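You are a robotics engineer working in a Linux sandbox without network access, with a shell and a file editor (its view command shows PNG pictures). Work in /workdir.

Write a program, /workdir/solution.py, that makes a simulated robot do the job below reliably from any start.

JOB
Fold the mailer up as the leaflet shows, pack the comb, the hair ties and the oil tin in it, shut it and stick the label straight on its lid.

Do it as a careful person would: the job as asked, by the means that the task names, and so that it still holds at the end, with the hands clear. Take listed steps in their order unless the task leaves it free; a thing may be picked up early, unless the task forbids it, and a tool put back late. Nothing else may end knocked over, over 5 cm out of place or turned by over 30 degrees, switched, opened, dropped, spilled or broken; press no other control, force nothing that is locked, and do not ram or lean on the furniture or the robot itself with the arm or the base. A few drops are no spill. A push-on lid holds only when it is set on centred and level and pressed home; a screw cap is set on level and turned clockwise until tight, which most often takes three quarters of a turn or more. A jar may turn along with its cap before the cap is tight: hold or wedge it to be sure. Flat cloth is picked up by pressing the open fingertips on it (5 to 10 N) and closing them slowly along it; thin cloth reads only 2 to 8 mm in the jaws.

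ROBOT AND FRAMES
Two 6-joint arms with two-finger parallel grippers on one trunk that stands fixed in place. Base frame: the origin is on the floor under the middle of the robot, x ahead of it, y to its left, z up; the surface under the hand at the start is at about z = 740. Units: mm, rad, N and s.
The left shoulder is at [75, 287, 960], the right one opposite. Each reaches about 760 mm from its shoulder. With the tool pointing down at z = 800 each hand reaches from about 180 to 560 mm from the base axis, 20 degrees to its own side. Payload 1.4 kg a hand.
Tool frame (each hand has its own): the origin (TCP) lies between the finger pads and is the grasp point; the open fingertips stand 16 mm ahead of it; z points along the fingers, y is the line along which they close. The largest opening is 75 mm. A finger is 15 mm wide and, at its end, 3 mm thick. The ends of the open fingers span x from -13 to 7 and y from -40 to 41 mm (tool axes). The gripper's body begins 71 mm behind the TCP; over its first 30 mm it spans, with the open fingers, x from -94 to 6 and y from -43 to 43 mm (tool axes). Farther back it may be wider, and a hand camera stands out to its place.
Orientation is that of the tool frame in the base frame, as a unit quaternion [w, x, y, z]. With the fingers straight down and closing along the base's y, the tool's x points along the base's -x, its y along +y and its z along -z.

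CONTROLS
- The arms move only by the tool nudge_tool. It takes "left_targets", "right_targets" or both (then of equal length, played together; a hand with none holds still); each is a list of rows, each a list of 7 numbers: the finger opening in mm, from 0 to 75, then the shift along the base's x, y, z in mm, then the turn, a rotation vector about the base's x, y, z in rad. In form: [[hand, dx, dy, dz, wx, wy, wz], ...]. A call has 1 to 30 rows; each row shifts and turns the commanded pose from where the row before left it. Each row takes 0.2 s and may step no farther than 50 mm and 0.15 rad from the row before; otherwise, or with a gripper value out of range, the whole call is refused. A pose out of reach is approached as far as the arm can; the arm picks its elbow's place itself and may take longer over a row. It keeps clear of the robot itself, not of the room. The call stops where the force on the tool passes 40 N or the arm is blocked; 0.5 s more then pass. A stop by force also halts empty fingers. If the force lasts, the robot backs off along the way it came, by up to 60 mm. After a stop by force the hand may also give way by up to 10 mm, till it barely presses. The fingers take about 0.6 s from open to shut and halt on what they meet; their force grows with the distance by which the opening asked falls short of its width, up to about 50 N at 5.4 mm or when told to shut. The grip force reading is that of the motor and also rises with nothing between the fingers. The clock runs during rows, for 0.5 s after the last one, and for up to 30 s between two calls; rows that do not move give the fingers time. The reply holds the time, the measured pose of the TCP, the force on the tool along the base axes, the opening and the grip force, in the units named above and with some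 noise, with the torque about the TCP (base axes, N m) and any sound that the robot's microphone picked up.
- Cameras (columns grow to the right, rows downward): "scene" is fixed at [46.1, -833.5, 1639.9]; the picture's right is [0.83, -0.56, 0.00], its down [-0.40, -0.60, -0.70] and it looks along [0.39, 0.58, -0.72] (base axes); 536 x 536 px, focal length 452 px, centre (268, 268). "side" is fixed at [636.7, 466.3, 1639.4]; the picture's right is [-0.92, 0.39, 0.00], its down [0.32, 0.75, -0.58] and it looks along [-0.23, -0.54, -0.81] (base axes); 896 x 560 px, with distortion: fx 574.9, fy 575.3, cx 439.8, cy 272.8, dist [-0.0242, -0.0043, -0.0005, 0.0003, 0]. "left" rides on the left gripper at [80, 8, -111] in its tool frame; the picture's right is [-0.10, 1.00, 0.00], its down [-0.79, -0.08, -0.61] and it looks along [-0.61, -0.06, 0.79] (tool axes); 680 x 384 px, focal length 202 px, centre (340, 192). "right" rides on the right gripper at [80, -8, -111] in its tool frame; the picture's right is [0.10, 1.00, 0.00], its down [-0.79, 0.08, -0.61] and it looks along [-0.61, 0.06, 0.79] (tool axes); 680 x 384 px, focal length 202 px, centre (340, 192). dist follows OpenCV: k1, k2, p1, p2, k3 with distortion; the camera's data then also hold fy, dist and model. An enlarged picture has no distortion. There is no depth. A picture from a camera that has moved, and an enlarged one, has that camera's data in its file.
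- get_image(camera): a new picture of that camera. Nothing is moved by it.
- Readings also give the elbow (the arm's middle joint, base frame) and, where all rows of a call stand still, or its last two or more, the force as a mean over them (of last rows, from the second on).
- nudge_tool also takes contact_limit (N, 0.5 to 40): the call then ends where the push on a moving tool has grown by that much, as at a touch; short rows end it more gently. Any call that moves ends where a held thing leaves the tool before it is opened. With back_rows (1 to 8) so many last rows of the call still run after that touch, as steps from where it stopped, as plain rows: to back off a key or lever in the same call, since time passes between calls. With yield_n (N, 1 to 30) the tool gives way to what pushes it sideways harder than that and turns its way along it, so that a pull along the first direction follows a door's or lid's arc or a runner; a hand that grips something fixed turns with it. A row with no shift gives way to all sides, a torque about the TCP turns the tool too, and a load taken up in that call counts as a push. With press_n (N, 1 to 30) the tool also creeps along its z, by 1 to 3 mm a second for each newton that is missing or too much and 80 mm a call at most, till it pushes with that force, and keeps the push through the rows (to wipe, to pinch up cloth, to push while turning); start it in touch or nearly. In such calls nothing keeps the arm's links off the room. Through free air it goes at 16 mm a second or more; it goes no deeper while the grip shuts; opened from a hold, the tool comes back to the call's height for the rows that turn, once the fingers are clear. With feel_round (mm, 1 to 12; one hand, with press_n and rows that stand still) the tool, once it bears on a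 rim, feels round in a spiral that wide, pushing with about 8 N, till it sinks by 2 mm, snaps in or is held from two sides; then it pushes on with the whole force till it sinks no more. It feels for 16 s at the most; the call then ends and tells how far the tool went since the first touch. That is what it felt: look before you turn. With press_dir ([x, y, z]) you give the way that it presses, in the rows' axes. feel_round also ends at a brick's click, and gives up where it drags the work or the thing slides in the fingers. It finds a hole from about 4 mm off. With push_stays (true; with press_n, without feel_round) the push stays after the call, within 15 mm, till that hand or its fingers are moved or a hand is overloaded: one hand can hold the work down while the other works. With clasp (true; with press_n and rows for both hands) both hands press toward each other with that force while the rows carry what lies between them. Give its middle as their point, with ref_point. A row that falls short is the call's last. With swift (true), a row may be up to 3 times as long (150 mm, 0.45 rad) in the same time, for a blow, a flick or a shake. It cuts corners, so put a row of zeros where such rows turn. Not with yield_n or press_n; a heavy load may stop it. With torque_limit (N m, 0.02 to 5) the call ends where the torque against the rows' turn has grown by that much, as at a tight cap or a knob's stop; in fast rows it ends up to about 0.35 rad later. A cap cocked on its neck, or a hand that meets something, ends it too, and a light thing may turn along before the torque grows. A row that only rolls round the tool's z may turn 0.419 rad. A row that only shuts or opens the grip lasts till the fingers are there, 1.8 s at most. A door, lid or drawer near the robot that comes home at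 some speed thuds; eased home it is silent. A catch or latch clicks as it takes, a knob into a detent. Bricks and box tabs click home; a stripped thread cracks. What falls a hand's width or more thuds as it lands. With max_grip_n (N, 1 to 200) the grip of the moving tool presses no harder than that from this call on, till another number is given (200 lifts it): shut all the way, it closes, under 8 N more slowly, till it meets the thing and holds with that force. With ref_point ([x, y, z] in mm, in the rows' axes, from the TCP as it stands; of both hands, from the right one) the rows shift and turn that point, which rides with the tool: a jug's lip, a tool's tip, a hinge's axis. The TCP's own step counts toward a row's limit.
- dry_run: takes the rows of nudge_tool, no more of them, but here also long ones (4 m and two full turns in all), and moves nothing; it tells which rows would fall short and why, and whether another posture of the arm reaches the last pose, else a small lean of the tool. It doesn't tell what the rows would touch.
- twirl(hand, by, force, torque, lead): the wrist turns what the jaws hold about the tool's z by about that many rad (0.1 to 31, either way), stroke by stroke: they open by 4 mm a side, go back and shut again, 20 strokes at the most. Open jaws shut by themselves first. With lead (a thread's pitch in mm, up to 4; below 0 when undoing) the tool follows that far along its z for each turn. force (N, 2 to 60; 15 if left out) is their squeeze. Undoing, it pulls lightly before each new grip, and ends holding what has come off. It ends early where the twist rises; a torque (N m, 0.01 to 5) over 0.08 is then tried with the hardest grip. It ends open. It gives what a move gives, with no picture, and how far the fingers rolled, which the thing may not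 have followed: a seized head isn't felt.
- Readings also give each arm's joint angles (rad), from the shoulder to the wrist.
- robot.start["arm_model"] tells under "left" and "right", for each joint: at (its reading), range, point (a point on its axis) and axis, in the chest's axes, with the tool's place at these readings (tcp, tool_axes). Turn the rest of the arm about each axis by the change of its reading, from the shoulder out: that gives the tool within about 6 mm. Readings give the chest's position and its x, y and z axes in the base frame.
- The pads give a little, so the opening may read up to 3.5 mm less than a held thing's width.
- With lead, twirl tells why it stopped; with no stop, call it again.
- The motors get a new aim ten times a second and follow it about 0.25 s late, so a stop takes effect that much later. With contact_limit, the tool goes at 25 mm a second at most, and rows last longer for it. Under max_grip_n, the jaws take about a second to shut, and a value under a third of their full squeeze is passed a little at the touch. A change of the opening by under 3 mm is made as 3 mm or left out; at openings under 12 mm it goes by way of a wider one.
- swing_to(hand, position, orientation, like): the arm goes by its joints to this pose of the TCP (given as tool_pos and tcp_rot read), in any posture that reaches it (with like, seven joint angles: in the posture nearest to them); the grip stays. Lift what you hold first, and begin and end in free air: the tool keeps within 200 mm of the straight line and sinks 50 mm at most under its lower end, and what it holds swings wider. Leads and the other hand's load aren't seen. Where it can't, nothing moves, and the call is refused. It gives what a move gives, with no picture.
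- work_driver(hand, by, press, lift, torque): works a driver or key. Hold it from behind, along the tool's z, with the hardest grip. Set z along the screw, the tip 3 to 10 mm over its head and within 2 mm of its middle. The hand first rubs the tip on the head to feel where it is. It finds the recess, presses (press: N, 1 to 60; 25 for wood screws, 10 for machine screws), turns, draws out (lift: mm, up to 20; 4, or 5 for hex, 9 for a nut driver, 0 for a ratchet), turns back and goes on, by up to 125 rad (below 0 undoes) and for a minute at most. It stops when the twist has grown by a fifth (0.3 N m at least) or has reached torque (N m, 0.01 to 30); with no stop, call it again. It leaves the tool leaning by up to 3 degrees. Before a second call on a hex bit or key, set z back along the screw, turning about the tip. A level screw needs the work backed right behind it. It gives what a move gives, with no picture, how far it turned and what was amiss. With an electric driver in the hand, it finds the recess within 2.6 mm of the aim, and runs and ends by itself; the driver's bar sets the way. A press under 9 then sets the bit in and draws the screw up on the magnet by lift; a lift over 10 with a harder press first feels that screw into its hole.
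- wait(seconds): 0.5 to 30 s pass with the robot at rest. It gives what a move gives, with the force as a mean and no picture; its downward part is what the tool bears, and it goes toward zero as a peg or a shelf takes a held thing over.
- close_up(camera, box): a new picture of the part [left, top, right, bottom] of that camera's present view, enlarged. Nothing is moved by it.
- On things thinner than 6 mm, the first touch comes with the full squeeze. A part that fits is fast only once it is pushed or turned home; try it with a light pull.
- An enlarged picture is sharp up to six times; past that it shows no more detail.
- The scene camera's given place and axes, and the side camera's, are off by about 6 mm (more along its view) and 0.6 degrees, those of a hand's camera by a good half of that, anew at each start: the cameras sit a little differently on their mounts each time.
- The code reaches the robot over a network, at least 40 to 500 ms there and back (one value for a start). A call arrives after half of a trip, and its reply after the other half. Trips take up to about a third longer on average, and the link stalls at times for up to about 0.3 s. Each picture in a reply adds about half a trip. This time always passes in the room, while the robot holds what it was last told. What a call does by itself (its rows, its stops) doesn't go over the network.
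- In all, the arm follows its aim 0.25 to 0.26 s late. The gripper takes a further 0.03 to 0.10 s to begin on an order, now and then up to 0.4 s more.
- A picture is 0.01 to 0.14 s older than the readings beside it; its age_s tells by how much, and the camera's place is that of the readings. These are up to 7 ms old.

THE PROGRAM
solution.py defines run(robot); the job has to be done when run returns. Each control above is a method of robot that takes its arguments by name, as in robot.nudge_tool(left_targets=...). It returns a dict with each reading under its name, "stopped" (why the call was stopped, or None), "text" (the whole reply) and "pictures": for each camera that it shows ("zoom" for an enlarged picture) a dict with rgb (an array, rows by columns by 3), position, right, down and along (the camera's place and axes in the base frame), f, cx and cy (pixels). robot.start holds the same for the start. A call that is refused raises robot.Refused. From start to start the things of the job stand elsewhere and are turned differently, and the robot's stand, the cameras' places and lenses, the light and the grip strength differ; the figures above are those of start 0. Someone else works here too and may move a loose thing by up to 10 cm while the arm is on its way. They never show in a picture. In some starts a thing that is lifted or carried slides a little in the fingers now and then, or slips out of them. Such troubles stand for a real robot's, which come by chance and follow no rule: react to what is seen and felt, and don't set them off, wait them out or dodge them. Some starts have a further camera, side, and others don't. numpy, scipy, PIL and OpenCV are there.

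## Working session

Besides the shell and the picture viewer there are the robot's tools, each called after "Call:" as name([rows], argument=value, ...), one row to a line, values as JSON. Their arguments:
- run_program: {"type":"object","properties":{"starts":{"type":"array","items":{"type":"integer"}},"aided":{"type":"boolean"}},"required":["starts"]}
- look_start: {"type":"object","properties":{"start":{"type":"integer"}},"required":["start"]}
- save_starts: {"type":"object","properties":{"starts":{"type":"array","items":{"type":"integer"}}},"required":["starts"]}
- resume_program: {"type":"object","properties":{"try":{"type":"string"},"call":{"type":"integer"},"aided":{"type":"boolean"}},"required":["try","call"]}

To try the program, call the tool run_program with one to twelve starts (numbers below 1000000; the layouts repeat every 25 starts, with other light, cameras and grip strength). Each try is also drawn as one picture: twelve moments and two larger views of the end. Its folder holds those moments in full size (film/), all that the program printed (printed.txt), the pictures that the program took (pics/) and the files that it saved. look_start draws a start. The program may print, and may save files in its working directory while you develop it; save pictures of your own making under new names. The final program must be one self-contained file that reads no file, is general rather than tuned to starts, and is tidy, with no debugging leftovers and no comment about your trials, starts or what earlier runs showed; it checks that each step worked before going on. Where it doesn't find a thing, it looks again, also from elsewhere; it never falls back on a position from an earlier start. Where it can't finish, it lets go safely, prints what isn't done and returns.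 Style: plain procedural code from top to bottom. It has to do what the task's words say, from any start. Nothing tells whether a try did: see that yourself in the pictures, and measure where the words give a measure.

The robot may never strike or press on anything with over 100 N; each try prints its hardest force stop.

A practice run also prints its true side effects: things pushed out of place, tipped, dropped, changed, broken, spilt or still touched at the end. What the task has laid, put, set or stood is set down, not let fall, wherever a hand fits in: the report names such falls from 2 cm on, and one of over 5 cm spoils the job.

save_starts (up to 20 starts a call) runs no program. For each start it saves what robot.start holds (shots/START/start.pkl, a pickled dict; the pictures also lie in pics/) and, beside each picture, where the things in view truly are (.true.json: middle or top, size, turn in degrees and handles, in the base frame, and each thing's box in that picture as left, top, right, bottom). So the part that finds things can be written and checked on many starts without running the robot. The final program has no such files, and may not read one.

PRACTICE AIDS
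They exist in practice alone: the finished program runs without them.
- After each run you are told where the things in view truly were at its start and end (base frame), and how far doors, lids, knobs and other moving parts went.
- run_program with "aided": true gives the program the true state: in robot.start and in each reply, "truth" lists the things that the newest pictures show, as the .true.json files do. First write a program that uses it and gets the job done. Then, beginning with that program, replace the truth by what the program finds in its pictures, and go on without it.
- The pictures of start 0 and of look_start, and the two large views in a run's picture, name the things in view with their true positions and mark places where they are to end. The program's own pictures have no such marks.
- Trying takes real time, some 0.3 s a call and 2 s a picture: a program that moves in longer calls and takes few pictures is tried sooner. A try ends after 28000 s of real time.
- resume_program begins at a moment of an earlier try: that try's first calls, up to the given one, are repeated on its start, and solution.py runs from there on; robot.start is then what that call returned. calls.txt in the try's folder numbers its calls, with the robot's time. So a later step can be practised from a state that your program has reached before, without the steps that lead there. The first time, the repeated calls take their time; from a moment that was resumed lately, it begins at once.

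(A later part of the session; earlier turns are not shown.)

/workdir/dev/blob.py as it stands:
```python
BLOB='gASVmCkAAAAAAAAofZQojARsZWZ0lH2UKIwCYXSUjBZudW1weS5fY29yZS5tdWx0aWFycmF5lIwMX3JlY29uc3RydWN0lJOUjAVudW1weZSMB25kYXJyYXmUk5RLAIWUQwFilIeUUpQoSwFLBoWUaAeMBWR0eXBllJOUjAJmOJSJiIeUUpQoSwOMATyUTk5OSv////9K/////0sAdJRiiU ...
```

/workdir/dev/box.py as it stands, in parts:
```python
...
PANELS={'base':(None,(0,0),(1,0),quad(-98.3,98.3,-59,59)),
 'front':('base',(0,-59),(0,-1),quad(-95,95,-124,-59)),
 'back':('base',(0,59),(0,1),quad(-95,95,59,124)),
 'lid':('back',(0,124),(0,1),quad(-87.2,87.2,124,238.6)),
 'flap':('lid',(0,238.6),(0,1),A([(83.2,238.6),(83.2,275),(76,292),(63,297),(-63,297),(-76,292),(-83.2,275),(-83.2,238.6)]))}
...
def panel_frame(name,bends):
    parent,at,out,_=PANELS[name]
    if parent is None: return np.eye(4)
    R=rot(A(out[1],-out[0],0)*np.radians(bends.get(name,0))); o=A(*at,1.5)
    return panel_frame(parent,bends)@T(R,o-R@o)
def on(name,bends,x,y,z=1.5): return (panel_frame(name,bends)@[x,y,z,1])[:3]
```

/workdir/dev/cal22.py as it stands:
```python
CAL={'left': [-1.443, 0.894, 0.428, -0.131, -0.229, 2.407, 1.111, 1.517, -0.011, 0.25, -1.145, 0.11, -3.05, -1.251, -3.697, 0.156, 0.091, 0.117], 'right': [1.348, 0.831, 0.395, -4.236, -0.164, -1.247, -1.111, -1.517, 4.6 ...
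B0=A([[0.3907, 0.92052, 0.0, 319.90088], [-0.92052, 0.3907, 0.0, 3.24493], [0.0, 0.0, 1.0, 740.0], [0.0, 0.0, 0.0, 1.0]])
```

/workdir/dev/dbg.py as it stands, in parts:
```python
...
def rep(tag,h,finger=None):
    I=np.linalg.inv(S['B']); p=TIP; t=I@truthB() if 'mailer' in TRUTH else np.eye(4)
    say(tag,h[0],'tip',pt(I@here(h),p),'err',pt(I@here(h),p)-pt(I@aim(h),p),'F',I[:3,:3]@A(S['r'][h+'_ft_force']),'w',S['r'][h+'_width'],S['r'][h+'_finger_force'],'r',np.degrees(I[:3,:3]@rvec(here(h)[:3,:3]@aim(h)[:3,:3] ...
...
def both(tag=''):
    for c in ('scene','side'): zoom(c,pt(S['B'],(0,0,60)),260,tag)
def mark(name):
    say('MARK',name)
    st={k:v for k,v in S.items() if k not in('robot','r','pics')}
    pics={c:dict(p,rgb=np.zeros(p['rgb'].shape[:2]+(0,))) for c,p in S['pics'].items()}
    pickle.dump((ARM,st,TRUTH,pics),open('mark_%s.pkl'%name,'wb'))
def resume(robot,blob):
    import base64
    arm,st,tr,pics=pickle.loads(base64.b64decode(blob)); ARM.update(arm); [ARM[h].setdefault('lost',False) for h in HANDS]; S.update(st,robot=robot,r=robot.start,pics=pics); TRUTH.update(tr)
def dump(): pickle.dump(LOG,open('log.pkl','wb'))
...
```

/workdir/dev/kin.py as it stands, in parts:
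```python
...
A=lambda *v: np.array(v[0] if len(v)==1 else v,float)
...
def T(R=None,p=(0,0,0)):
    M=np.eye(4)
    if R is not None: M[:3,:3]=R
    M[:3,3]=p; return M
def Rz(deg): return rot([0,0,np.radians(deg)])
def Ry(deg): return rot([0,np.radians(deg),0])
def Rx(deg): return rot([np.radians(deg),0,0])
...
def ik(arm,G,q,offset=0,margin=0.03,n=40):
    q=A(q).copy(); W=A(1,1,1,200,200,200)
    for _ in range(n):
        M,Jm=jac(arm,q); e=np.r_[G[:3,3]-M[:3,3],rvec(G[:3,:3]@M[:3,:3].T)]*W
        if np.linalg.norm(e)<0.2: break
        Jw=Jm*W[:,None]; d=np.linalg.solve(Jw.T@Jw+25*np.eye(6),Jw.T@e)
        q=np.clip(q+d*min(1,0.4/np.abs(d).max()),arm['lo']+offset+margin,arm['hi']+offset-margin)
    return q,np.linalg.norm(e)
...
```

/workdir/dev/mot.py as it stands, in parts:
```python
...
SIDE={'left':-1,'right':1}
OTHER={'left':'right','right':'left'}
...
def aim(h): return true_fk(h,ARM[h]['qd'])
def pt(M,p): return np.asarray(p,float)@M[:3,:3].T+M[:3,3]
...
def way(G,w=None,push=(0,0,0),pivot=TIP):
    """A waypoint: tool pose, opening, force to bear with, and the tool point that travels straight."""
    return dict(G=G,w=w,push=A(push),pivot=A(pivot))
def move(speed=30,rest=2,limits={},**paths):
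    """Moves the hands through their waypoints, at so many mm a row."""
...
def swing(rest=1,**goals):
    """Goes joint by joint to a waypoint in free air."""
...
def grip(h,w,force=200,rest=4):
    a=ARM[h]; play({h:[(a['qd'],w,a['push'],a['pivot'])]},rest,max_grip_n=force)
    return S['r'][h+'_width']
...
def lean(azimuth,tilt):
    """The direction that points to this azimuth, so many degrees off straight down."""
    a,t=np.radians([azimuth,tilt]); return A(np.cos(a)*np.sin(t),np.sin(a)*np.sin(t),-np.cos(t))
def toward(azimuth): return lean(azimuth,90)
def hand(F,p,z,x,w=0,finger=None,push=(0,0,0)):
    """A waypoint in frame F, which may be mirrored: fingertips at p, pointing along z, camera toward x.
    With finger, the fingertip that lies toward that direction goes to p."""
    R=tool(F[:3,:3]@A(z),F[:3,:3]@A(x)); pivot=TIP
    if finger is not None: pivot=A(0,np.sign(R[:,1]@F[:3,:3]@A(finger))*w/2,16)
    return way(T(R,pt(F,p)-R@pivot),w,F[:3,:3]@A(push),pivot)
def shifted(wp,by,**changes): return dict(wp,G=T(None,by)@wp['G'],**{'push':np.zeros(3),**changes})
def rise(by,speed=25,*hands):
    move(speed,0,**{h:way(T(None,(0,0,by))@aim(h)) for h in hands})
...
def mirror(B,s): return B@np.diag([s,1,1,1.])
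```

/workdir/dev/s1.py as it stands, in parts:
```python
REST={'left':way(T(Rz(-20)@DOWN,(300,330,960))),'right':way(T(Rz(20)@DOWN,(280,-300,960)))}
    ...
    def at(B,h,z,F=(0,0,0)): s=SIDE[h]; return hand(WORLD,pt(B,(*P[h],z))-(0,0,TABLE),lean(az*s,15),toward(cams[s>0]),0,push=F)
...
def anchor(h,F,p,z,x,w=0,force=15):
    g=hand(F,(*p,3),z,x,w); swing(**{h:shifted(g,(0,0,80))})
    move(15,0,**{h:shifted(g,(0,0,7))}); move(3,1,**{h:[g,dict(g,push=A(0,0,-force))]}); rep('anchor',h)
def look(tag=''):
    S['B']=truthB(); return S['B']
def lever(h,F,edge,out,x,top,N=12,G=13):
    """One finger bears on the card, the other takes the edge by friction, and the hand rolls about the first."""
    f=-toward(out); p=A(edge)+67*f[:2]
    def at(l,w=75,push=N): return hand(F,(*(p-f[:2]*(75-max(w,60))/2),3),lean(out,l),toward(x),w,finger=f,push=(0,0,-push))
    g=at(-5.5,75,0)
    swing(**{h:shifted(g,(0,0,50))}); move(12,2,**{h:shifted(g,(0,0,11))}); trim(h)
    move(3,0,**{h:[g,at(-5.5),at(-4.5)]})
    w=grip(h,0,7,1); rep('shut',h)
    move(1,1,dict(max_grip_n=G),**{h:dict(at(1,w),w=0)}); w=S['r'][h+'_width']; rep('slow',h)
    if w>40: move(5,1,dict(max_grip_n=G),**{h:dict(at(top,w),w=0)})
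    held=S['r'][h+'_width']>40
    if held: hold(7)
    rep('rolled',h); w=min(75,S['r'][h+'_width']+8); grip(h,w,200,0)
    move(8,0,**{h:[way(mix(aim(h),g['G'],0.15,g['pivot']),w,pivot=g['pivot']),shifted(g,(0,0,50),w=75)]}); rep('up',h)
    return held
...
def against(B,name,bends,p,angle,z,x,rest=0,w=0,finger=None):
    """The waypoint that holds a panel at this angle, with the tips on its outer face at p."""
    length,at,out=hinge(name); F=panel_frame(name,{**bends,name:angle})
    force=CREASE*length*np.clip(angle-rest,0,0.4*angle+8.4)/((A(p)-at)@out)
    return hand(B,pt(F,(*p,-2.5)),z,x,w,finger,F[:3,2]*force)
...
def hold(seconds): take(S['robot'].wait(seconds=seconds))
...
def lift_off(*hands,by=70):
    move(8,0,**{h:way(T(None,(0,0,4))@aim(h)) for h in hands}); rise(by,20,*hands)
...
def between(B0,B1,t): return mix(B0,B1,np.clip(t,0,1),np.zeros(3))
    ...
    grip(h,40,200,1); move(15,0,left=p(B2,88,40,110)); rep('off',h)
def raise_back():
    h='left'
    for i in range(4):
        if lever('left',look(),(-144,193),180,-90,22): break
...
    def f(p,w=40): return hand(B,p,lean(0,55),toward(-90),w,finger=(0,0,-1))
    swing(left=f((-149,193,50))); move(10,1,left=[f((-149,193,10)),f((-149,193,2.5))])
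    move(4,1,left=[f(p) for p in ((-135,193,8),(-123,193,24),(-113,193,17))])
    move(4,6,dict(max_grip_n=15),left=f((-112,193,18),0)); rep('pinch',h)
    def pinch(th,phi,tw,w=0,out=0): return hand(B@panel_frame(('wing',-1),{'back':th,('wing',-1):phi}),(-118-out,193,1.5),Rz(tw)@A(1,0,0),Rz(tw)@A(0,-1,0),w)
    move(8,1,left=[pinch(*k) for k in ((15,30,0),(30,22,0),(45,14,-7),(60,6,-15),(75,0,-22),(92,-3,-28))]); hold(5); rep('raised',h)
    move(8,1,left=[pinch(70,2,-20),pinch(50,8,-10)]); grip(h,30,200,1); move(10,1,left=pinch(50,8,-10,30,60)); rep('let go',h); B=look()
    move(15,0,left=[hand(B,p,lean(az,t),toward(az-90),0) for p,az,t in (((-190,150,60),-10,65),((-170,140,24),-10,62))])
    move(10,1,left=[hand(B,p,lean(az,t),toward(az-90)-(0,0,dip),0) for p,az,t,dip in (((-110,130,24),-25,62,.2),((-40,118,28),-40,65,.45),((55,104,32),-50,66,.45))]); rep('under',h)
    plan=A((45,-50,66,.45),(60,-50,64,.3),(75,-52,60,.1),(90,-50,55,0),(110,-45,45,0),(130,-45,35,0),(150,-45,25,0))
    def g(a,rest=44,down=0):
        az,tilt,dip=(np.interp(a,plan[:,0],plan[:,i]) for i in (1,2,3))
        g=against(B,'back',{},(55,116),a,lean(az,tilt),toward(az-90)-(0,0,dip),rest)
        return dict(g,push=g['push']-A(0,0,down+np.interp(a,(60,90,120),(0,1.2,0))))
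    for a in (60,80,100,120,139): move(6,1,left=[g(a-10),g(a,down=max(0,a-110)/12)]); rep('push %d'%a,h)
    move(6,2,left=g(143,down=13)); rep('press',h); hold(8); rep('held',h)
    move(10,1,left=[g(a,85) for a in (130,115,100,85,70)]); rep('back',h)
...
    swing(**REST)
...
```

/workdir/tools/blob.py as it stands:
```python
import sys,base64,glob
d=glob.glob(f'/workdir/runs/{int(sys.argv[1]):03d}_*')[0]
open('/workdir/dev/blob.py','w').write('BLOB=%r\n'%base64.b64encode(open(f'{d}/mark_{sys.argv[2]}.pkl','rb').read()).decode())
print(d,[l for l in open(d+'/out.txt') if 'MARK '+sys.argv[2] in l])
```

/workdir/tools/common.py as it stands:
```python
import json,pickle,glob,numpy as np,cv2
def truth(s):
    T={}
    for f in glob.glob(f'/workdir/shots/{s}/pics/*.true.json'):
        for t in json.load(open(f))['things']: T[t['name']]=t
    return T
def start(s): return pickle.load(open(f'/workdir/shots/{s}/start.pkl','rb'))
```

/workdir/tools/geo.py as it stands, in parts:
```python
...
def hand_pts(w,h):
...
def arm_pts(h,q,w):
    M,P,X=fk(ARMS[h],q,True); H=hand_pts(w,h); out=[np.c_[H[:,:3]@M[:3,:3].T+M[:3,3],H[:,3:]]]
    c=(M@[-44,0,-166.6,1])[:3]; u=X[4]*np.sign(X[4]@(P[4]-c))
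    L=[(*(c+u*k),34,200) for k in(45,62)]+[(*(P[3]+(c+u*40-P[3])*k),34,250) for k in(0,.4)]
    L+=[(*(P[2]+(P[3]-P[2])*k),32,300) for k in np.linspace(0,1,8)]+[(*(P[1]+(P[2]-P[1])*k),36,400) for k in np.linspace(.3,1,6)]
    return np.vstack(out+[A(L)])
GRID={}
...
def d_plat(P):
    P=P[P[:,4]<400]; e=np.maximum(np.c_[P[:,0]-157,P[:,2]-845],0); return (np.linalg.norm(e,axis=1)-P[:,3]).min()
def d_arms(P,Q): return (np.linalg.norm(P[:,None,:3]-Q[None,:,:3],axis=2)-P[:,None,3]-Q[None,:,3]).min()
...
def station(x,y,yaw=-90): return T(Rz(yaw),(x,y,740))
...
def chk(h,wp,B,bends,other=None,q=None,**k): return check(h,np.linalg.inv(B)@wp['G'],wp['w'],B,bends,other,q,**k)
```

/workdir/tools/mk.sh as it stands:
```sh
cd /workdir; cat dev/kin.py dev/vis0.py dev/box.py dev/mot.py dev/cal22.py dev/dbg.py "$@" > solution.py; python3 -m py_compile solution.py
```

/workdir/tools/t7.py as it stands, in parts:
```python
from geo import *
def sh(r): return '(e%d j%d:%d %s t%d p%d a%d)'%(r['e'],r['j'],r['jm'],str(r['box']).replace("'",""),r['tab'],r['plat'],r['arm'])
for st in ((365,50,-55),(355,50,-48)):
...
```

```bash
cd /workdir
cat > tools/plan.py <<'E'
from geo import *
def sh(r): return '(e%d j%d:%d %s t%d p%d a%d)'%(r['e'],r['j'],r['jm'],str(r['box']).replace("'",""),r['tab'],r['plat'],r['arm'])
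def boxd(P,B,bends,skip=()):
    d=np.full(P.shape[:-1],999.)
    for n in PANELS:
        if n in skip: continue
        M=B@panel_frame(n,bends); L=(P-M[:3,3])@M[:3,:3]; i=np.clip(np.int32(np.round(L[...,:2]+500)),0,999)
        d=np.minimum(d,np.hypot(GRID[n][i[...,1],i[...,0]],L[...,2]-1.5)-1.5)
    return d
def cands(h,F,B,p,bends,w,finger,other,grid,skip=(),keep=260):
    W=[hand(F,p,lean(a,t),toward(c),w,finger) for a,t,c in grid]; G=A([x['G'] for x in W]); H=hand_pts(w,h); H=H[H[:,4]>=11]
    P=np.einsum('gij,pj->gpi',G[:,:3,:3],H[:,:3])+G[:,None,:3,3]; need=np.clip(H[:,4]*0.3,3,14)
    s=((boxd(P,B,bends,skip)-H[:,3])/need).min(1)
    s=np.minimum(s,((P[...,2]-740-H[:,3])/need).min(1))
    s=np.minimum(s,(np.hypot(np.maximum(P[...,0]-157,0),np.maximum(P[...,2]-845,0))-H[:,3]).min(1)/42)
    out=[]; q=None; n=0
    order=np.argsort(-np.minimum(s,1.2)+np.random.rand(len(s))*0.01)
    for i in order:
        if s[i]<-0.3 or len(out)>=keep or n>keep*4: break
        n+=1; a=ARMS[h]; g=G[i]; az=np.arctan2(g[1,3]-a['pt'][0][1],g[0,3]-a['pt'][0][0])
        for j6 in (0.7,-1.5,1.9):
            q,e=ik(a,g,A(0.7,0.7,1.3,0.8,1.57,j6),0,0.0,14)
            if e<1: break
        if e>1: continue
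        m=np.degrees(np.minimum(q-a['lo'],a['hi']-q)).min(); Q=arm_pts(h,q,w); L=Q[Q[:,4]>=190]
        sc=min(s[i],m/12,d_plat(Q)/42,((boxd(L[:,:3],B,bends)-L[:,3])/14).min(),(L[:,2]-740-L[:,3]).min()/20)
        if other is not None: sc=min(sc,d_arms(Q[::2],other[::2])/32)
        out.append((grid[i],sc,q,W[i]))
    return out
def plan(h,F,B,steps,other=None,az=range(0,360,15),tilt=(15,25,35,45,55,65),cam=range(0,360,30),lam=0.5,skip=(),keep=260):
    grid=[(a,t,c) for a in az for t in tilt for c in cam]
    C=[cands(h,F,B,p,b,w,f,other,grid,skip,keep) for p,b,w,f in steps]
    if not all(C): print('none at',[i for i,c in enumerate(C) if not c]); return
    gain=lambda c: A([-(1.2-min(x[1],1.2))**2*3 for x in c])
    V=gain(C[0]); back=[]
    for c0,c1 in zip(C,C[1:]):
        D=np.linalg.norm(A([x[2] for x in c1])[:,None]-A([x[2] for x in c0])[None],axis=2); M=V[None]-lam*(D**2+0.3*D); back.append(M.argmax(1)); V=M.max(1)+gain(c1)
    i=V.argmax(); idx=[i]
    for b in back[::-1]: idx.append(b[idx[-1]])
    for c,i,(p,b,w,f) in zip(C,idx[::-1],steps):
        g,sc,q,wp=c[i]; print(A(p),g,'%.2f'%sc,np.degrees(q),sh(chk(h,wp,B,b,other,q,skip=skip)))
    return V.max()
E
cat > tools/t8.py <<'E'
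from plan import *
import sys
h=sys.argv[1]; s=1 if h=='right' else -1; o='left' if s>0 else 'right'
B=station(*map(float,sys.argv[2:5])); F=mirror(B,s)
W={'front':90,'back':84,('wing',-1):8}
for tw in (0,20):
  for c in (0,180): print('hold',tw,c,sh(chk(o,hand(F,(-65,-59,42),lean(0,tw),toward(c),0),B,W,skip=('front',))))
an=chk(o,hand(F,(-65,-59,42),lean(0,15),toward(180),0),B,W)
def ear(n,a,r=42,u=25): y=(59+u)*(1 if n=='back' else -1); return on((n+' ear',1),{**W,(n+' ear',1):a},95+r,y,-2.5)
for n,done in (('back',{}),('front',{('back ear',s):86})):
  print(n); plan(h,F,B,[(ear(n,a),{**W,**done,(n+' ear',s):max(a,-10)},0,None) for a in (-20,10,45,80,115,148)],an['P'])
E
cd tools; (time python3 t8.py right 350 140 -90) 2>&1 | grep -v '^$\|user\|sys' > /tmp/a.txt & cd /workdir/tools; python3 t8.py left 350 40 -90 > /tmp/b.txt; wait; cat /tmp/a.txt /tmp/b.txt
```

```text
hold 0 0 (e0 j6:16 (3, (front ear, -1), 25) t60 p89 a999)
hold 0 180 (e0 j3:42 (23, (front ear, -1), 18) t60 p89 a999)
hold 20 0 (e0 j6:30 (-1, (front ear, -1), 33) t52 p89 a999)
hold 20 180 (e0 j3:34 (13, (front ear, -1), 33) t57 p89 a999)
back
[133.  80.  24.] (210, 55, 0) 1.11 [ 24.  74.  45.  69.  35. -55.] (e0 j4:19 (6, (back ear, 1), 18) t28 p210 a164)
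[137.  58.  27.] (210, 65, 0) 0.92 [ 22.  76.  48.  72.  26. -54.] (e0 j4:16 (7, (back ear, 1), 18) t14 p207 a177)
[128.  35.  29.] (195, 55, 270) 1.04 [23. 56. 89. 23. 36. 23.] (e0 j5:34 (8, (back ear, 1), 18) t20 p157 a161)
[106.  21.  31.] (165, 55, 240) 1.22 [ 29.  43. 126. -34.  54.  68.] (e0 j3:49 (10, (back ear, 1), 18) t21 p89 a132)
[81. 22. 31.] (120, 45, 270) 1.15 [ 50.  34. 123. -20. 104.  54.] (e0 j3:52 (8, (back ear, 1), 18) t37 p50 a66)
[62. 36. 29.] (120, 55, 270) 1.11 [ 51.  39. 126. -38. 107.  58.] (e0 j3:49 (9, (back ear, 1), 18) t32 p59 a59)
front
[133. -77.  26.] (150, 35, 0) 0.79 [ 59.  21. 139. -15.  89. -36.] (e0 j3:36 (6, (front ear, 1), 18) t36 p38 a78)
[137. -56.  26.] (150, 45, 0) 0.96 [ 55.  23. 147. -35.  87. -43.] (e0 j3:28 (5, (front ear, 1), 18) t33 p43 a96)
[128. -32.  26.] (165, 55, 0) 1.20 [ 43.  29. 146. -46.  65. -45.] (e0 j3:29 (6, (front ear, 1), 18) t25 p79 a116)
[106. -18.  26.] (165, 55, 330) 1.01 [ 39.  34. 135. -37.  61.   2.] (e0 j3:40 (6, (front ear, 1), 18) t20 p90 a96)
[ 81. -19.  26.] (165, 55, 330) 1.13 [ 42.  35. 131. -37.  64.   5.] (e0 j3:44 (7, (front ear, 1), 18) t20 p89 a71)
[ 62. -33.  26.] (195, 45, 0) 0.37 [ 44.  41. 105.   9.  52. -31.] (e0 j5:50 (2, (front ear, 1), 18) t34 p128 a33)
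real	0m33.692s
hold 0 0 (e60 j6:0 (4, (front ear, 1), 25) t60 p77 a999)
hold 0 180 (e0 j4:43 (23, (front ear, 1), 18) t60 p89 a999)
hold 20 0 (e36 j6:0 (0, (front ear, 1), 33) t51 p81 a999)
hold 20 180 (e0 j3:56 (13, (front ear, 1), 33) t57 p89 a999)
back
[133.  80.  24.] (225, 35, 180) 0.93 [ 2. 60. 73. 72. 65. 92.] (e0 j4:16 (6, (back ear, -1), 18) t26 p243 a170)
[137.  58.  27.] (240, 35, 180) 0.81 [ 4. 60. 72. 78. 71. 93.] (e0 j4:10 (5, (back ear, -1), 18) t33 p232 a151)
[128.  35.  29.] (225, 45, 180) 0.92 [ 0. 59. 82. 73. 60. 90.] (e0 j4:15 (8, (back ear, -1), 18) t13 p198 a158)
[106.  21.  31.] (195, 35, 180) 0.90 [  3.  39. 116.  34.  56.  93.] (e0 j6:25 (7, (back ear, -1), 18) t27 p171 a105)
[81. 22. 31.] (150, 35, 180) 1.01 [ 11.  26. 143. -14.  64. 101.] (e0 j6:17 (7, (back ear, -1), 18) t27 p143 a57)
[62. 36. 29.] (135, 45, 180) 0.70 [ 16.  32. 151. -44.  70. 104.] (e0 j6:14 (10, (inner, -1), 68) t13 p104 a33)
front
[133. -77.  26.] (150, 35, 180) 0.74 [ -1.  17. 166. -22.  60.  89.] (e0 j3:9 (5, (front ear, -1), 18) t23 p43 a110)
[137. -56.  26.] (150, 35, 180) 0.58 [ -2.  19. 161. -18.  60.  88.] (e0 j3:14 (4, (front ear, -1), 18) t23 p65 a111)
[128. -32.  26.] (150, 35, 210) 1.12 [  2.  20. 151. -12.  61.  63.] (e0 j3:24 (7, (front ear, -1), 18) t33 p62 a111)
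[106. -18.  26.] (165, 35, 210) 0.90 [  5.  27. 139.   1.  57.  63.] (e0 j3:36 (6, (front ear, -1), 18) t28 p94 a102)
[ 81. -19.  26.] (180, 35, 210) 0.81 [  9.  32. 130.  12.  55.  65.] (e0 j3:45 (6, (front ear, -1), 18) t23 p118 a86)
[ 62. -33.  26.] (195, 35, 180) 0.40 [ 12.  32. 131.  19.  55. 105.] (e0 j6:13 (3, (front ear, -1), 18) t23 p116 a50)
```

```bash
cd /workdir; cat tools/common.py; cat tools/lay.py | head -40; cd tools; python3 - <<'E'
from common import *
import numpy as np
for s in range(25):
    t=truth(s); f=t.get('label feeder'); l=t.get('label'); m=t.get('mailer')
    print(s,'M',m and (m['centre'][:2],m['yaw']),'F',f and (f['centre'][:2],f['yaw']),'L',l and (l['centre'][:2],l['yaw']),[t[n]['centre'][:2]+[t[n]['yaw']] if n in t else None for n in('comb','hair ties','oil tin')],'side' in start(s)['pictures'])
E
```

```text
import json,pickle,glob,numpy as np,cv2
def truth(s):
    T={}
    for f in glob.glob(f'/workdir/shots/{s}/pics/*.true.json'):
        for t in json.load(open(f))['things']: T[t['name']]=t
    return T
def start(s): return pickle.load(open(f'/workdir/shots/{s}/start.pkl','rb'))
import sys; sys.path.insert(0,'tools')
from common import *
exec(open('dev/kin.py').read()); exec(open('dev/vis0.py').read())
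def px(P,s): P=np.asarray(P,float); return np.int32(np.stack([(650-P[...,1])*s,(950-P[...,0])*s],-1))
def rect(c,yaw,a,b,off=(0,0)): return (A([(-a,-b),(a,-b),(a,b),(-a,b)])/2+off)@Rz(yaw)[:2,:2].T+c[:2]
big=np.full((950,1300,3),255,np.uint8); ims=[]
for s in range(25):
    t=truth(s); im=np.full((285,390,3),255,np.uint8)
    for I,k in((im,.3),(big,1)):
        m=t['mailer']; 
        if I is im: cv2.polylines(I,[px(OUT@Rz(m['yaw'])[:2,:2].T+m['centre'][:2],k)],True,(180,100,255))
        for n,c in(('comb',(0,200,220)),('hair ties',(160,160,0)),('oil tin',(0,0,160))):
            if n in t: cv2.polylines(I,[px(rect(A(t[n]['centre']),t[n]['yaw'],*t[n]['size'][:2]),k)],True,c)
        if 'label' in t:
            l=t['label']; cv2.polylines(I,[px(rect(A(l['centre']),l['yaw'],120,118,(0,43)),k)],True,(0,0,0)); cv2.polylines(I,[px(rect(A(l['centre']),l['yaw'],60,80),k)],True,(120,120,120))
            if I is big: cv2.putText(I,str(s),tuple(map(int,px(l['centre'][:2],1))),0,.5,(255,0,0))
        cv2.line(I,tuple(map(int,px((150,-400),k))),tuple(map(int,px((150,400),k))),(0,0,0))
    cv2.putText(im,str(s),(5,20),0,.6,(0,0,0)); cv2.rectangle(im,(0,0),(389,284),(200,200,200)); ims.append(im)
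    print(s,t['mailer']['centre'][:2],t['mailer']['yaw'],t.get('label',{}).get('centre'),t.get('label',{}).get('yaw'))
for x in range(0,950,100): cv2.line(big,tuple(map(int,px((x,-650),1))),tuple(map(int,px((x,650),1))),(220,220,220)); cv2.putText(big,str(x),tuple(map(int,px((x,640),1))),0,.4,(0,0,0))
for y in range(-600,650,100): cv2.line(big,tuple(map(int,px((0,y),1))),tuple(map(int,px((950,y),1))),(220,220,220)); cv2.putText(big,str(y),tuple(map(int,px((20,y),1))),0,.4,(0,0,0))
cv2.imwrite('view/a.png',np.vstack([np.hstack(ims[i:i+5]) for i in range(0,25,5)])); cv2.imwrite('view/b.png',big)
0 M ([277.0, -119.0], -109.0) F None L ([472.0, -350.0], -115.0) [[609.0, -22.0, -86.0], [272.0, 241.0, -31.0], [508.0, 249.0, 157.0]] True
1 M ([413.0, -140.0], -100.0) F None L ([590.0, -444.0], -73.0) [[575.0, 231.0, 58.0], [382.0, 171.0, -10.0], [404.0, 289.0, 98.0]] True
2 M ([301.0, -119.0], -90.0) F None L ([447.0, -387.0], -57.0) [[474.0, 107.0, 161.0], [429.0, 211.0, 128.0], [624.0, 78.0, 109.0]] True
3 M ([345.0, -126.0], -61.0) F None L ([529.0, -373.0], -83.0) [[359.0, 211.0, -109.0], [512.0, 306.0, -10.0], [543.0, 161.0, -37.0]] True
4 M ([357.0, -96.0], -108.0) F None L ([526.0, -399.0], -72.0) [[647.0, 220.0, 93.0], [401.0, 236.0, -80.0], [521.0, 155.0, -38.0]] True
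5 M ([359.0, -80.0], -79.0) F None L ([570.0, -483.0], -78.0) [[708.0, 198.0, 70.0], [546.0, 173.0, -138.0], [555.0, 290.0, -173.0]] True
6 M ([291.0, -47.0], -75.0) F None L ([375.0, -365.0], -63.0) [[561.0, 274.0, 129.0], [353.0, 330.0, -87.0], [438.0, 227.0, -38.0]] True
7 M ([293.0, 45.0], -60.0) F ([476.0, -273.0], -118.0) L ([438.0, -253.0], -118.0) [[662.0, 291.0, -175.0], [491.0, 330.0, 46.0], [620.0, 42.0, -63.0]] True
8 M ([292.0, -73.0], -53.0) F None L ([487.0, -290.0], -102.0) [[252.0, 272.0, -11.0], [445.0, 343.0, -72.0], [319.0, 370.0, 65.0]] True
9 M ([404.0, -16.0], 54.0) F None L ([373.0, -297.0], -101.0) [[534.0, 287.0, 29.0], [685.0, 111.0, -109.0], [349.0, 300.0, -69.0]] True
10 M ([402.0, -47.0], -71.0) F None L ([477.0, -351.0], -95.0) [[423.0, 330.0, 163.0], [624.0, 222.0, -2.0], [471.0, 206.0, 54.0]] True
11 M ([388.0, 136.0], -50.0) F None L ([729.0, 24.0], -41.0) [[299.0, 467.0, -168.0], [494.0, 578.0, -123.0], [247.0, 603.0, -173.0]] True
12 M ([279.0, 59.0], -102.0) F None L ([524.0, -231.0], -83.0) [[674.0, 303.0, 72.0], [432.0, 342.0, -11.0], [653.0, 105.0, 38.0]] True
13 M ([308.0, 137.0], -122.0) F None L ([506.0, -213.0], -126.0) [[667.0, 275.0, -27.0], [625.0, 391.0, 176.0], [351.0, 429.0, -60.0]] True
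14 M ([306.0, -66.0], -80.0) F None L ([482.0, -284.0], -115.0) [[593.0, 216.0, 172.0], [472.0, 206.0, 88.0], [342.0, 245.0, -24.0]] True
15 M ([361.0, -56.0], -88.0) F None L ([603.0, -332.0], -82.0) [[603.0, 293.0, -20.0], [307.0, 278.0, 171.0], [532.0, 446.0, 32.0]] True
16 M ([338.0, -103.0], -83.0) F None L ([379.0, -437.0], -67.0) [[498.0, 144.0, -156.0], [356.0, 193.0, 5.0], [628.0, 67.0, 13.0]] True
17 M ([250.0, -3.0], -86.0) F None L ([502.0, -307.0], -88.0) [[478.0, 421.0, 42.0], [452.0, 268.0, -3.0], [627.0, 221.0, -142.0]] True
18 M ([262.0, -7.0], -96.0) F None L ([468.0, -241.0], -98.0) [[428.0, 242.0, 99.0], [537.0, 376.0, 158.0], [629.0, 63.0, 169.0]] True
19 M ([327.0, -105.0], -90.0) F None L ([491.0, -329.0], -103.0) [[544.0, 324.0, -63.0], [359.0, 296.0, 179.0], [495.0, 170.0, -13.0]] True
20 M ([285.0, -35.0], -71.0) F None L ([554.0, -376.0], -77.0) [[654.0, 158.0, 17.0], [397.0, 272.0, -109.0], [494.0, 217.0, 150.0]] True
21 M ([316.0, -50.0], -116.0) F None L ([344.0, -419.0], -76.0) [[577.0, 112.0, -125.0], [326.0, 265.0, -70.0], [526.0, 315.0, -68.0]] True
22 M ([313.0, -4.0], -68.0) F None L ([412.0, -304.0], -96.0) [[619.0, 320.0, 14.0], [435.0, 397.0, 43.0], [360.0, 240.0, -49.0]] True
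23 M ([361.0, 25.0], -91.0) F None L ([629.0, -253.0], -55.0) [[789.0, 334.0, -163.0], [533.0, 404.0, -148.0], [710.0, 163.0, 39.0]] True
24 M ([494.0, 80.0], 149.0) F None L ([554.0, -303.0], -91.0) [[629.0, 298.0, 102.0], [371.0, 415.0, 171.0], [713.0, 153.0, -74.0]] True
```

```bash
cd /workdir; cat > tools/t9.py <<'E'
from plan import *
import sys
CURL=((8,8,50,12),(20,25,50,12),(35,45,42,12),(50,60,25,25),(65,70,5,60),(78,85,0,75),(86,105,0,75),(88,122,0,66),(89,140,0,45),(90,160,0,26),(90,180,0,10))
for h,st in (('right',(350,110,-90)),('right',(370,110,-90)),('left',(350,-80,-90)),):
    s=1 if h=='right' else -1; o='left' if s>0 else 'right'
    B=station(*st); F=mirror(B,s); W={'front':90,'back':84,('wing',-1):8}; print(h,st)
    an=chk(o,hand(F,(-60,-59,42),lean(0,20),toward(180),0),B,W,skip=('front',)); print('hold',sh(an))
    def ear(n,a,r=42,u=25): y=(59+u)*(1 if n=='back' else -1); return on((n+' ear',1),{**W,(n+' ear',1):a},95+r,y,-2.5)
    for a,az,t,c in ((-20,205,55,0),(10,205,58,0),(45,195,55,0),(80,170,50,0),(115,150,48,-20),(148,140,48,-30)):
        print('back',a,sh(chk(h,hand(F,ear('back',a),lean(az,t),toward(c)),B,{**W,('back ear',s):max(a,0)},an['P'])))
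    for a,az,t,c in ((-25,155,40,0),(10,160,42,0),(45,170,45,0),(80,180,45,0),(115,185,45,0),(148,190,42,0)):
        print('front',a,sh(chk(h,hand(F,ear('front',a,40,38),lean(az,t),toward(c)),B,{**W,('back ear',s):86,('front ear',s):max(a,-10)},an['P'])))
    E={**W,**{(n+' ear',s):90 for n in('front','back')}}
    for tw,Y in ((15,-15),):
      for a,b,t,w in CURL:
        bb={('outer',1):a,('top',1):b/2,('inner',1):b/2}; p=on(('inner',1),bb,222,Y,-2)
        R=Rx(tw); print(a,b,p,sh(chk(h,hand(F,p,R@lean(180,t),R@toward(-90),w,finger=(-1,0,1)),B,{**E,**{(k[0],s):v for k,v in bb.items()}},an['P'],dmin=20)))
E
cd tools; python3 t9.py
```

```text
right (350, 110, -90)
hold (e0 j3:36 (18, (front ear, -1), 33) t57 p89 a999)
back -20 (e0 j4:30 (13, (wing, 1), 68) t25 p238 a163)
back 10 (e0 j5:30 (3, (wing, 1), 68) t21 p236 a160)
back 45 (e0 j5:34 (-1, (wing, 1), 64) t22 p198 a129)
back 80 (e0 j3:45 (1, (back ear, 1), 18) t37 p150 a91)
back 115 (e0 j3:45 (3, (back ear, 1), 18) t37 p135 a40)
back 148 (e0 j3:51 (4, (back ear, 1), 18) t36 p136 a12)
front -25 (e0 j3:26 (8, (front ear, 1), 18) t48 p40 a89)
front 10 (e0 j3:28 (4, (front ear, 1), 18) t47 p67 a100)
front 45 (e0 j3:35 (6, (front ear, 1), 18) t47 p101 a101)
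front 80 (e0 j3:48 (4, (front ear, 1), 18) t48 p128 a84)
front 115 (e0 j5:52 (4, (front ear, 1), 18) t48 p131 a60)
front 148 (e0 j5:54 (3, (front ear, 1), 18) t48 p121 a35)
8 8 [220. -15.  23.] (e0 j3:37 (10, (inner, 1), 25) t22 p61 a241)
20 25 [204. -15.  62.] (e0 j3:37 (11, (inner, 1), 25) t61 p61 a211)
35 45 [168. -15.  95.] (e0 j3:42 (14, (inner, 1), 25) t98 p74 a166)
50 60 [127. -15. 108.] (e0 j3:55 (16, (inner, 1), 25) t115 p94 a123)
65 70 [ 90. -15. 106.] (e0 j4:48 (16, (inner, 1), 25) t123 p104 a76)
78 85 [ 60. -15.  90.] (e0 j4:43 (18, lid, 68) t112 p92 a47)
86 105 [ 46. -15.  64.] (e0 j4:46 (15, lid, 68) t87 p73 a29)
88 122 [ 48. -15.  47.] (e0 j4:49 (12, (outer, 1), 25) t70 p62 a24)
89 140 [ 56. -15.  32.] (e0 j4:51 (0, (outer, 1), 33) t55 p54 a22)
90 160 [ 70. -15.  20.] (e0 j4:54 (-1, (top, 1), 50) t43 p49 a28)
90 180 [ 88. -15.  15.] (e0 j4:56 (-1, (outer, 1), 42) t37 p48 a39)
right (370, 110, -90)
hold (e0 j3:41 (18, (front ear, -1), 33) t57 p109 a999)
back -20 (e0 j4:23 (12, (wing, 1), 68) t25 p224 a163)
back 10 (e0 j4:27 (3, (wing, 1), 68) t21 p236 a160)
back 45 (e0 j5:34 (-1, (wing, 1), 64) t22 p218 a129)
back 80 (e0 j3:50 (1, (back ear, 1), 18) t37 p169 a91)
back 115 (e0 j3:49 (3, (back ear, 1), 18) t37 p151 a40)
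back 148 (e0 j3:55 (4, (back ear, 1), 18) t36 p150 a12)
front -25 (e0 j3:29 (8, (front ear, 1), 18) t48 p59 a89)
front 10 (e0 j3:31 (4, (front ear, 1), 18) t48 p86 a100)
front 45 (e0 j3:39 (6, (front ear, 1), 18) t47 p121 a101)
front 80 (e0 j3:53 (4, (front ear, 1), 18) t48 p148 a84)
front 115 (e0 j5:51 (4, (front ear, 1), 18) t48 p151 a60)
front 148 (e0 j5:53 (3, (front ear, 1), 18) t48 p141 a35)
8 8 [220. -15.  23.] (e0 j5:41 (10, (inner, 1), 25) t22 p81 a241)
20 25 [204. -15.  62.] (e0 j5:42 (11, (inner, 1), 25) t61 p81 a211)
35 45 [168. -15.  95.] (e0 j3:46 (14, (inner, 1), 25) t98 p91 a166)
50 60 [127. -15. 108.] (e0 j3:59 (16, (inner, 1), 25) t115 p108 a123)
65 70 [ 90. -15. 106.] (e0 j4:47 (16, (inner, 1), 25) t123 p116 a76)
78 85 [ 60. -15.  90.] (e0 j4:41 (18, lid, 68) t112 p105 a47)
86 105 [ 46. -15.  64.] (e0 j4:44 (15, lid, 68) t87 p88 a33)
88 122 [ 48. -15.  47.] (e0 j4:47 (12, (outer, 1), 25) t70 p79 a27)
89 140 [ 56. -15.  32.] (e0 j4:49 (0, (outer, 1), 33) t55 p72 a25)
90 160 [ 70. -15.  20.] (e0 j4:52 (-1, (top, 1), 50) t43 p68 a31)
90 180 [ 88. -15.  15.] (e0 j4:54 (-1, (outer, 1), 50) t37 p67 a42)
left (350, -80, -90)
hold (e0 j3:39 (18, (front ear, 1), 33) t57 p89 a999)
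back -20 (e0 j4:26 (14, (back ear, -1), 18) t25 p243 a163)
back 10 (e0 j4:29 (6, (back ear, -1), 18) t21 p236 a160)
back 45 (e0 j5:33 (0, (wing, -1), 58) t22 p198 a129)
back 80 (e0 j3:42 (1, (back ear, -1), 18) t37 p150 a91)
back 115 (e0 j3:40 (3, (back ear, -1), 18) t37 p135 a40)
back 148 (e0 j3:45 (4, (back ear, -1), 18) t36 p136 a12)
front -25 (e0 j3:21 (8, (front ear, -1), 18) t48 p40 a89)
front 10 (e0 j3:23 (3, (front ear, -1), 18) t48 p67 a100)
front 45 (e0 j3:31 (6, (front ear, -1), 18) t47 p101 a101)
front 80 (e0 j3:44 (4, (front ear, -1), 18) t48 p128 a84)
front 115 (e0 j5:50 (5, (front ear, -1), 18) t48 p131 a60)
front 148 (e0 j5:52 (3, (front ear, -1), 18) t48 p121 a35)
8 8 [220. -15.  23.] (e0 j3:38 (10, (inner, -1), 25) t22 p61 a241)
20 25 [204. -15.  62.] (e0 j3:38 (11, (inner, -1), 25) t61 p61 a211)
35 45 [168. -15.  95.] (e0 j3:40 (14, (inner, -1), 25) t98 p74 a166)
50 60 [127. -15. 108.] (e0 j3:51 (16, (inner, -1), 25) t115 p94 a123)
65 70 [ 90. -15. 106.] (e0 j4:51 (16, (inner, -1), 25) t123 p104 a76)
78 85 [ 60. -15.  90.] (e0 j4:46 (18, lid, 68) t112 p92 a47)
86 105 [ 46. -15.  64.] (e0 j4:49 (9, (wing, -1), 68) t87 p73 a27)
88 122 [ 48. -15.  47.] (e0 j4:52 (8, (wing, -1), 68) t70 p62 a22)
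89 140 [ 56. -15.  32.] (e0 j4:55 (0, (outer, -1), 33) t55 p54 a20)
90 160 [ 70. -15.  20.] (e0 j4:58 (-1, (top, -1), 50) t43 p49 a27)
90 180 [ 88. -15.  15.] (e0 j4:60 (-1, (outer, -1), 42) t37 p48 a38)
```

```bash
cd /workdir; python3 - <<'E'
s=open('dev/s1.py').read()
a=s.index('def raise_back'); 
s=s[:a]+'''def wall(F,w=0,down=0,up=0):
    """Holds the front wall near the end that is away from the work."""
    return shifted(hand(F,(-58,-59,42),lean(0,22),toward(180),w),(0,0,up),push=A(0,0,-down))
def take_wall(h):
    F=mirror(look(),-SIDE[h]); swing(**{h:wall(F,44,up=60)}); move(12,2,**{h:wall(F,44)}); grip(h,0,200,2); rep('wall',h)
def leave_wall(h):
    move(8,0,**{h:way(aim(h))}); grip(h,44,200,1); rise(70,20,h)
def drag(h,B1):
    B=look(); move(12,2,**{h:[wall(mirror(between(B,B1,t),-SIDE[h]),up=1) for t in (0.25,0.5,0.75,1)]}); S['B']=B1; rep('dragged',h)
def tipped(F,angle,edge): return F@T(None,(-edge,0,0))@T(Ry(-angle))@T(None,(edge,0,0))
def raise_back():
    h='left'; take_wall('right'); F=mirror(look(),-1); U=tipped(F,8,150)
    def pinch(F,th,phi,tw,w=0,out=0): return hand(F@panel_frame(('wing',1),{'back':th,('wing',1):phi}),(120+out,193,1.5),Rz(tw)@A(-1,0,0),Rz(tw)@A(0,-1,0),w)
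    move(8,1,right=wall(U)); rep('tipped','right')
    g=hand(U,(122,193,4),lean(180,73),toward(-90),40)
    swing(left=shifted(g,F[:3,0]*50+(0,0,60))); move(12,2,left=[shifted(g,F[:3,0]*45+(0,0,8)),g]); rep('round',h); grip(h,0,200,2); rep('pinch',h)
    move(8,1,right=wall(F,down=12),left=pinch(F,15,20,0)); rep('down',h)
    move(8,1,left=[pinch(F,*k) for k in ((30,16,0),(45,10,7),(60,5,15),(75,0,22),(95,-2,28))]); hold(5); rep('raised',h)
    move(8,1,left=[pinch(F,70,2,20),pinch(F,52,6,10)]); grip(h,30,200,1); move(10,1,left=pinch(F,52,6,10,30,60)); rep('let go',h)
    leave_wall('right'); mark('B2')
    finish_back()
def finish_back():
    h='left'
    anchor('right',look(),(199,-8),lean(0,0),toward(-90),58,25); B=look()
    move(15,0,left=[hand(B,p,lean(az,t),toward(az-90),0) for p,az,t in (((-190,150,60),-10,65),((-170,140,24),-10,62))])
    move(10,1,left=[hand(B,p,lean(az,t),toward(az-90)-(0,0,dip),0) for p,az,t,dip in (((-110,130,24),-25,62,.2),((-40,118,28),-40,65,.45),((55,104,32),-50,66,.45))]); rep('under',h)
    plan=A((45,-50,66,.45),(60,-50,64,.3),(75,-52,60,.1),(90,-50,55,0),(110,-45,45,0),(130,-45,35,0),(150,-45,25,0))
    def g(a,rest=44,down=0):
        az,tilt,dip=(np.interp(a,plan[:,0],plan[:,i]) for i in (1,2,3))
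        g=against(B,'back',{},(55,116),a,lean(az,tilt),toward(az-90)-(0,0,dip),rest)
        return dict(g,push=g['push']-A(0,0,down+np.interp(a,(60,90,120),(0,1.2,0))))
    for a in (60,80,100,120,139): move(6,1,left=[g(a-10),g(a,down=max(0,a-110)/12)]); rep('push %d'%a,h)
    move(6,2,left=g(143,down=13)); rep('press',h); hold(8); rep('held',h)
    move(10,1,left=[g(a,85) for a in (130,115,100,85,70)]); rep('back',h)
    move(15,0,left=hand(B,(-150,140,60),lean(-25,60),toward(-115),0)); rise(120,30,h); lift_off('right'); rep('done',h)
    swing(**REST)
WALLS={'front':90,'back':86}
EARS={'back':(42,25,((-22,205,55,0),(10,205,58,0),(45,195,56,0),(80,175,50,0),(115,160,48,-10),(150,150,48,-15))),
      'front':(40,38,((-30,155,40,0),(10,160,42,0),(45,170,45,0),(80,180,45,0),(115,185,45,0),(150,190,42,0)))}
def fold_ear(h,n):
    F=mirror(look(),SIDE[h]); r,u,plan=EARS[n]; plan=A(plan)
    def f(a,rest=0,out=0):
        az,tilt,cam=(np.interp(a,plan[:,0],plan[:,i]) for i in (1,2,3))
        return against(F,(n+' ear',1),WALLS,(95+r+out,(59+u)*(1 if n=='back' else -1)),a,lean(az,tilt),toward(cam),rest)
    a0=plan[0,0]
    swing(**{h:shifted(f(a0,out=45),(0,0,70))}); move(12,1,**{h:[shifted(f(a0,out=40),(0,0,15)),f(a0)]}); rep('at',h)
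    for a in (45,90,125,150): move(7,1,**{h:[f(a-22),f(a)]}); rep('%s %d'%(n,a),h)
    hold(7); rep('held',h)
    move(10,0,**{h:[f(a,88) for a in (130,110,90,75)]+[shifted(f(75,88),F[:3,0]*40+(0,0,50))]}); rep('off',h)
CURL=((8,8,50,12),(20,25,50,12),(35,45,42,12),(50,60,25,25),(65,70,5,60),(78,85,0,75),(86,105,0,75),(88,122,0,66),(89,140,0,45),(90,160,0,26),(90,180,0,12))
def roll_side(h,edge):
    o=OTHER[h]; F=mirror(look(),SIDE[h]); R=Rx(15)
    def f(a,b,t,w):
        bends={('outer',1):a,('top',1):b/2,('inner',1):b/2}; M=panel_frame(('inner',1),bends)
        return hand(F,pt(M,(222,-15,-2)),R@lean(180,t),R@toward(-90),w,(-1,0,1),M[:3,2]*min(1.5,b/50))
    move(8,1,**{o:wall(tipped(F,np.degrees(50/(234+edge)),edge))}); rep('tipped',o)
    g=f(*CURL[0]); swing(**{h:shifted(g,F[:3,0]*35+(0,0,70))}); move(12,2,**{h:[shifted(g,F[:3,0]*30),g]}); rep('under',h)
    move(8,1,**{o:wall(F,down=10)}); rep('down',h)
    for i,k in enumerate(CURL[1:]):
        move(6,1,**{h:f(*k)}); rep('curl %d %d'%k[:2],h)
        if i in (3,6): both()
    grip(h,0,200,5); rep('squeezed',h); both()
    grip(h,40,200,2); rise(90,15,h); rep('off',h)
'''
s=s.replace("    w=grip(h,0,7,1); rep('shut',h)\n","    move(3,4,dict(max_grip_n=G),**{h:[dict(at(-4.5),w=w) for w in range(72,44,-3)]}); w=S['r'][h+'_width']; rep('shut',h)\n")
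open('dev/s1.py','w').write(s)
E
cat > dev/e12.py <<'E'
def run(robot):
    resume(robot,BLOB)
    raise_back(); mark('C')
    take_wall('left'); drag('left',station(370,110,-90)); mark('D')
    fold_ear('right','back'); fold_ear('right','front'); mark('E')
    roll_side('right',150); both(); mark('F')
    dump()
E
python3 tools/blob.py 38 B; tools/mk.sh dev/blob.py dev/s1.py dev/e12.py
```

```text
/workdir/runs/038_start22 ['66/188 MARK B\n']
```

Call:
resume_program(try="038_start22", call=66, aided=true)

```text
start 22: the program ran to its end; ended at 197 s after 7 calls; force stops 0; side effects: none; picture: runs/040_start22/film.png
truly, at the start (base frame, mm): mailer middle [313.0, -4.0, 741.0], turned -68.0 degrees; comb middle [619.0, 320.0, 748.0], turned 14.0 degrees; mailer inside top [317.0, -2.0, 743.0], turned -68.0 degrees; hair ties middle [435.0, 397.0, 748.0], turned 43.0 degrees; oil tin middle [360.0, 240.0, 749.0], turned -49.0 degrees; label middle [412.0, -304.0, 815.0], turned -96.0 degrees; mailer front wall middle [228.0, -37.0, 741.0], turned to 0.0 degrees (shut 90.0, open 0.0); mailer left inner wall middle [239.0, 184.0, 741.0], turned to 0.0 degrees (shut 90.0, open 0.0); mailer left back ear middle [352.0, 142.0, 741.0], turned to 0.0 degrees (shut 90.0, open 0.0); mailer left wall top middle [252.0, 152.0, 741.0], turned to 0.0 degrees (shut 90.0, open 0.0); mailer right front ear middle [274.0, -149.0, 741.0], turned to -0.0 degrees (shut 90.0, open 0.0); mailer left outer wall middle [265.0, 118.0, 741.0], turned to -0.0 degrees (shut 90.0, open 0.0); mailer left front ear middle [185.0, 76.0, 741.0], turned to -0.0 degrees (shut 90.0, open 0.0); mailer right outer wall middle [362.0, -125.0, 741.0], turned to -0.0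 degrees (shut 90.0, open 0.0); mailer left lid wing middle [442.0, 167.0, 741.0], turned to 0.0 degrees (shut 90.0, open 0.0); mailer back wall middle [399.0, 30.0, 741.0], turned to -0.0 degrees (shut 90.0, open 0.0)
truly, at the end (base frame, mm): mailer middle [360.0, 43.0, 742.0], turned -56.0 degrees; comb middle [494.0, 479.0, 748.0], turned 19.0 degrees; mailer inside top [364.0, 45.0, 743.0], turned -56.0 degrees; hair ties middle [332.0, 512.0, 748.0], turned 29.0 degrees; oil tin middle [222.0, 462.0, 749.0], turned -8.0 degrees; label middle [412.0, -304.0, 815.0], turned -96.0 degrees; mailer front wall middle [310.0, 9.0, 774.0], turned to 86.7 degrees (shut 90.0, open 0.0); mailer right front ear middle [374.0, -94.0, 772.0], turned to -10.1 degrees (shut 90.0, open 0.0); mailer left front ear middle [238.0, 106.0, 772.0], turned to -10.1 degrees (shut 90.0, open 0.0); mailer right outer wall middle [434.0, -66.0, 742.0], turned to 0.3 degrees (shut 90.0, open 0.0); mailer back wall middle [436.0, 94.0, 742.0], turned to -0.1 degrees (shut 90.0, open 0.0); mailer left outer wall middle [287.0, 151.0, 742.0], turned to 0.1 degrees (shut 90.0, open 0.0); mailer right wall top middle [454.0, -95.0, 742.0], turned to 0.1 degrees (shut 90.0, open 0.0); label feeder middle [454.0, -308.0, 777.0], turned -96.0 degrees; mailer right back ear middle [503.0, -7.0, 742.0], turned to 0.4 degrees (shut 90.0, open 0.0); mailer left wall top middle [267.0, 181.0, 742.0], turned to 0.1 degrees (shut 90.0, open 0.0)
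truly, parts that move: mailer front wall turns from 90 (shut) to 0 (open) degrees: 0 at the start, 0 to 86.7 on the way, 86.7 at the end; mailer left inner wall turns from 90 (shut) to 0 (open) degrees: 0 at the start, 0 to 0 on the way, 0 at the end; mailer left back ear turns from 90 (shut) to 0 (open) degrees: 0 at the start, 0 to 0 on the way, 0 at the end; mailer left wall top turns from 90 (shut) to 0 (open) degrees: 0 at the start, 0 to 0.1 on the way, 0.1 at the end; mailer right front ear turns from 90 (shut) to 0 (open) degrees: -0 at the start, -10.1 to -0 on the way, -10.1 at the end; mailer left outer wall turns from 90 (shut) to 0 (open) degrees: -0 at the start, -0 to 0.1 on the way, 0.1 at the end; mailer left front ear turns from 90 (shut) to 0 (open) degrees: -0 at the start, -10.1 to -0 on the way, -10.1 at the end; mailer right outer wall turns from 90 (shut) to 0 (open) degrees: -0 at the start, -0 to 0.3 on the way, 0.3 at the end
```

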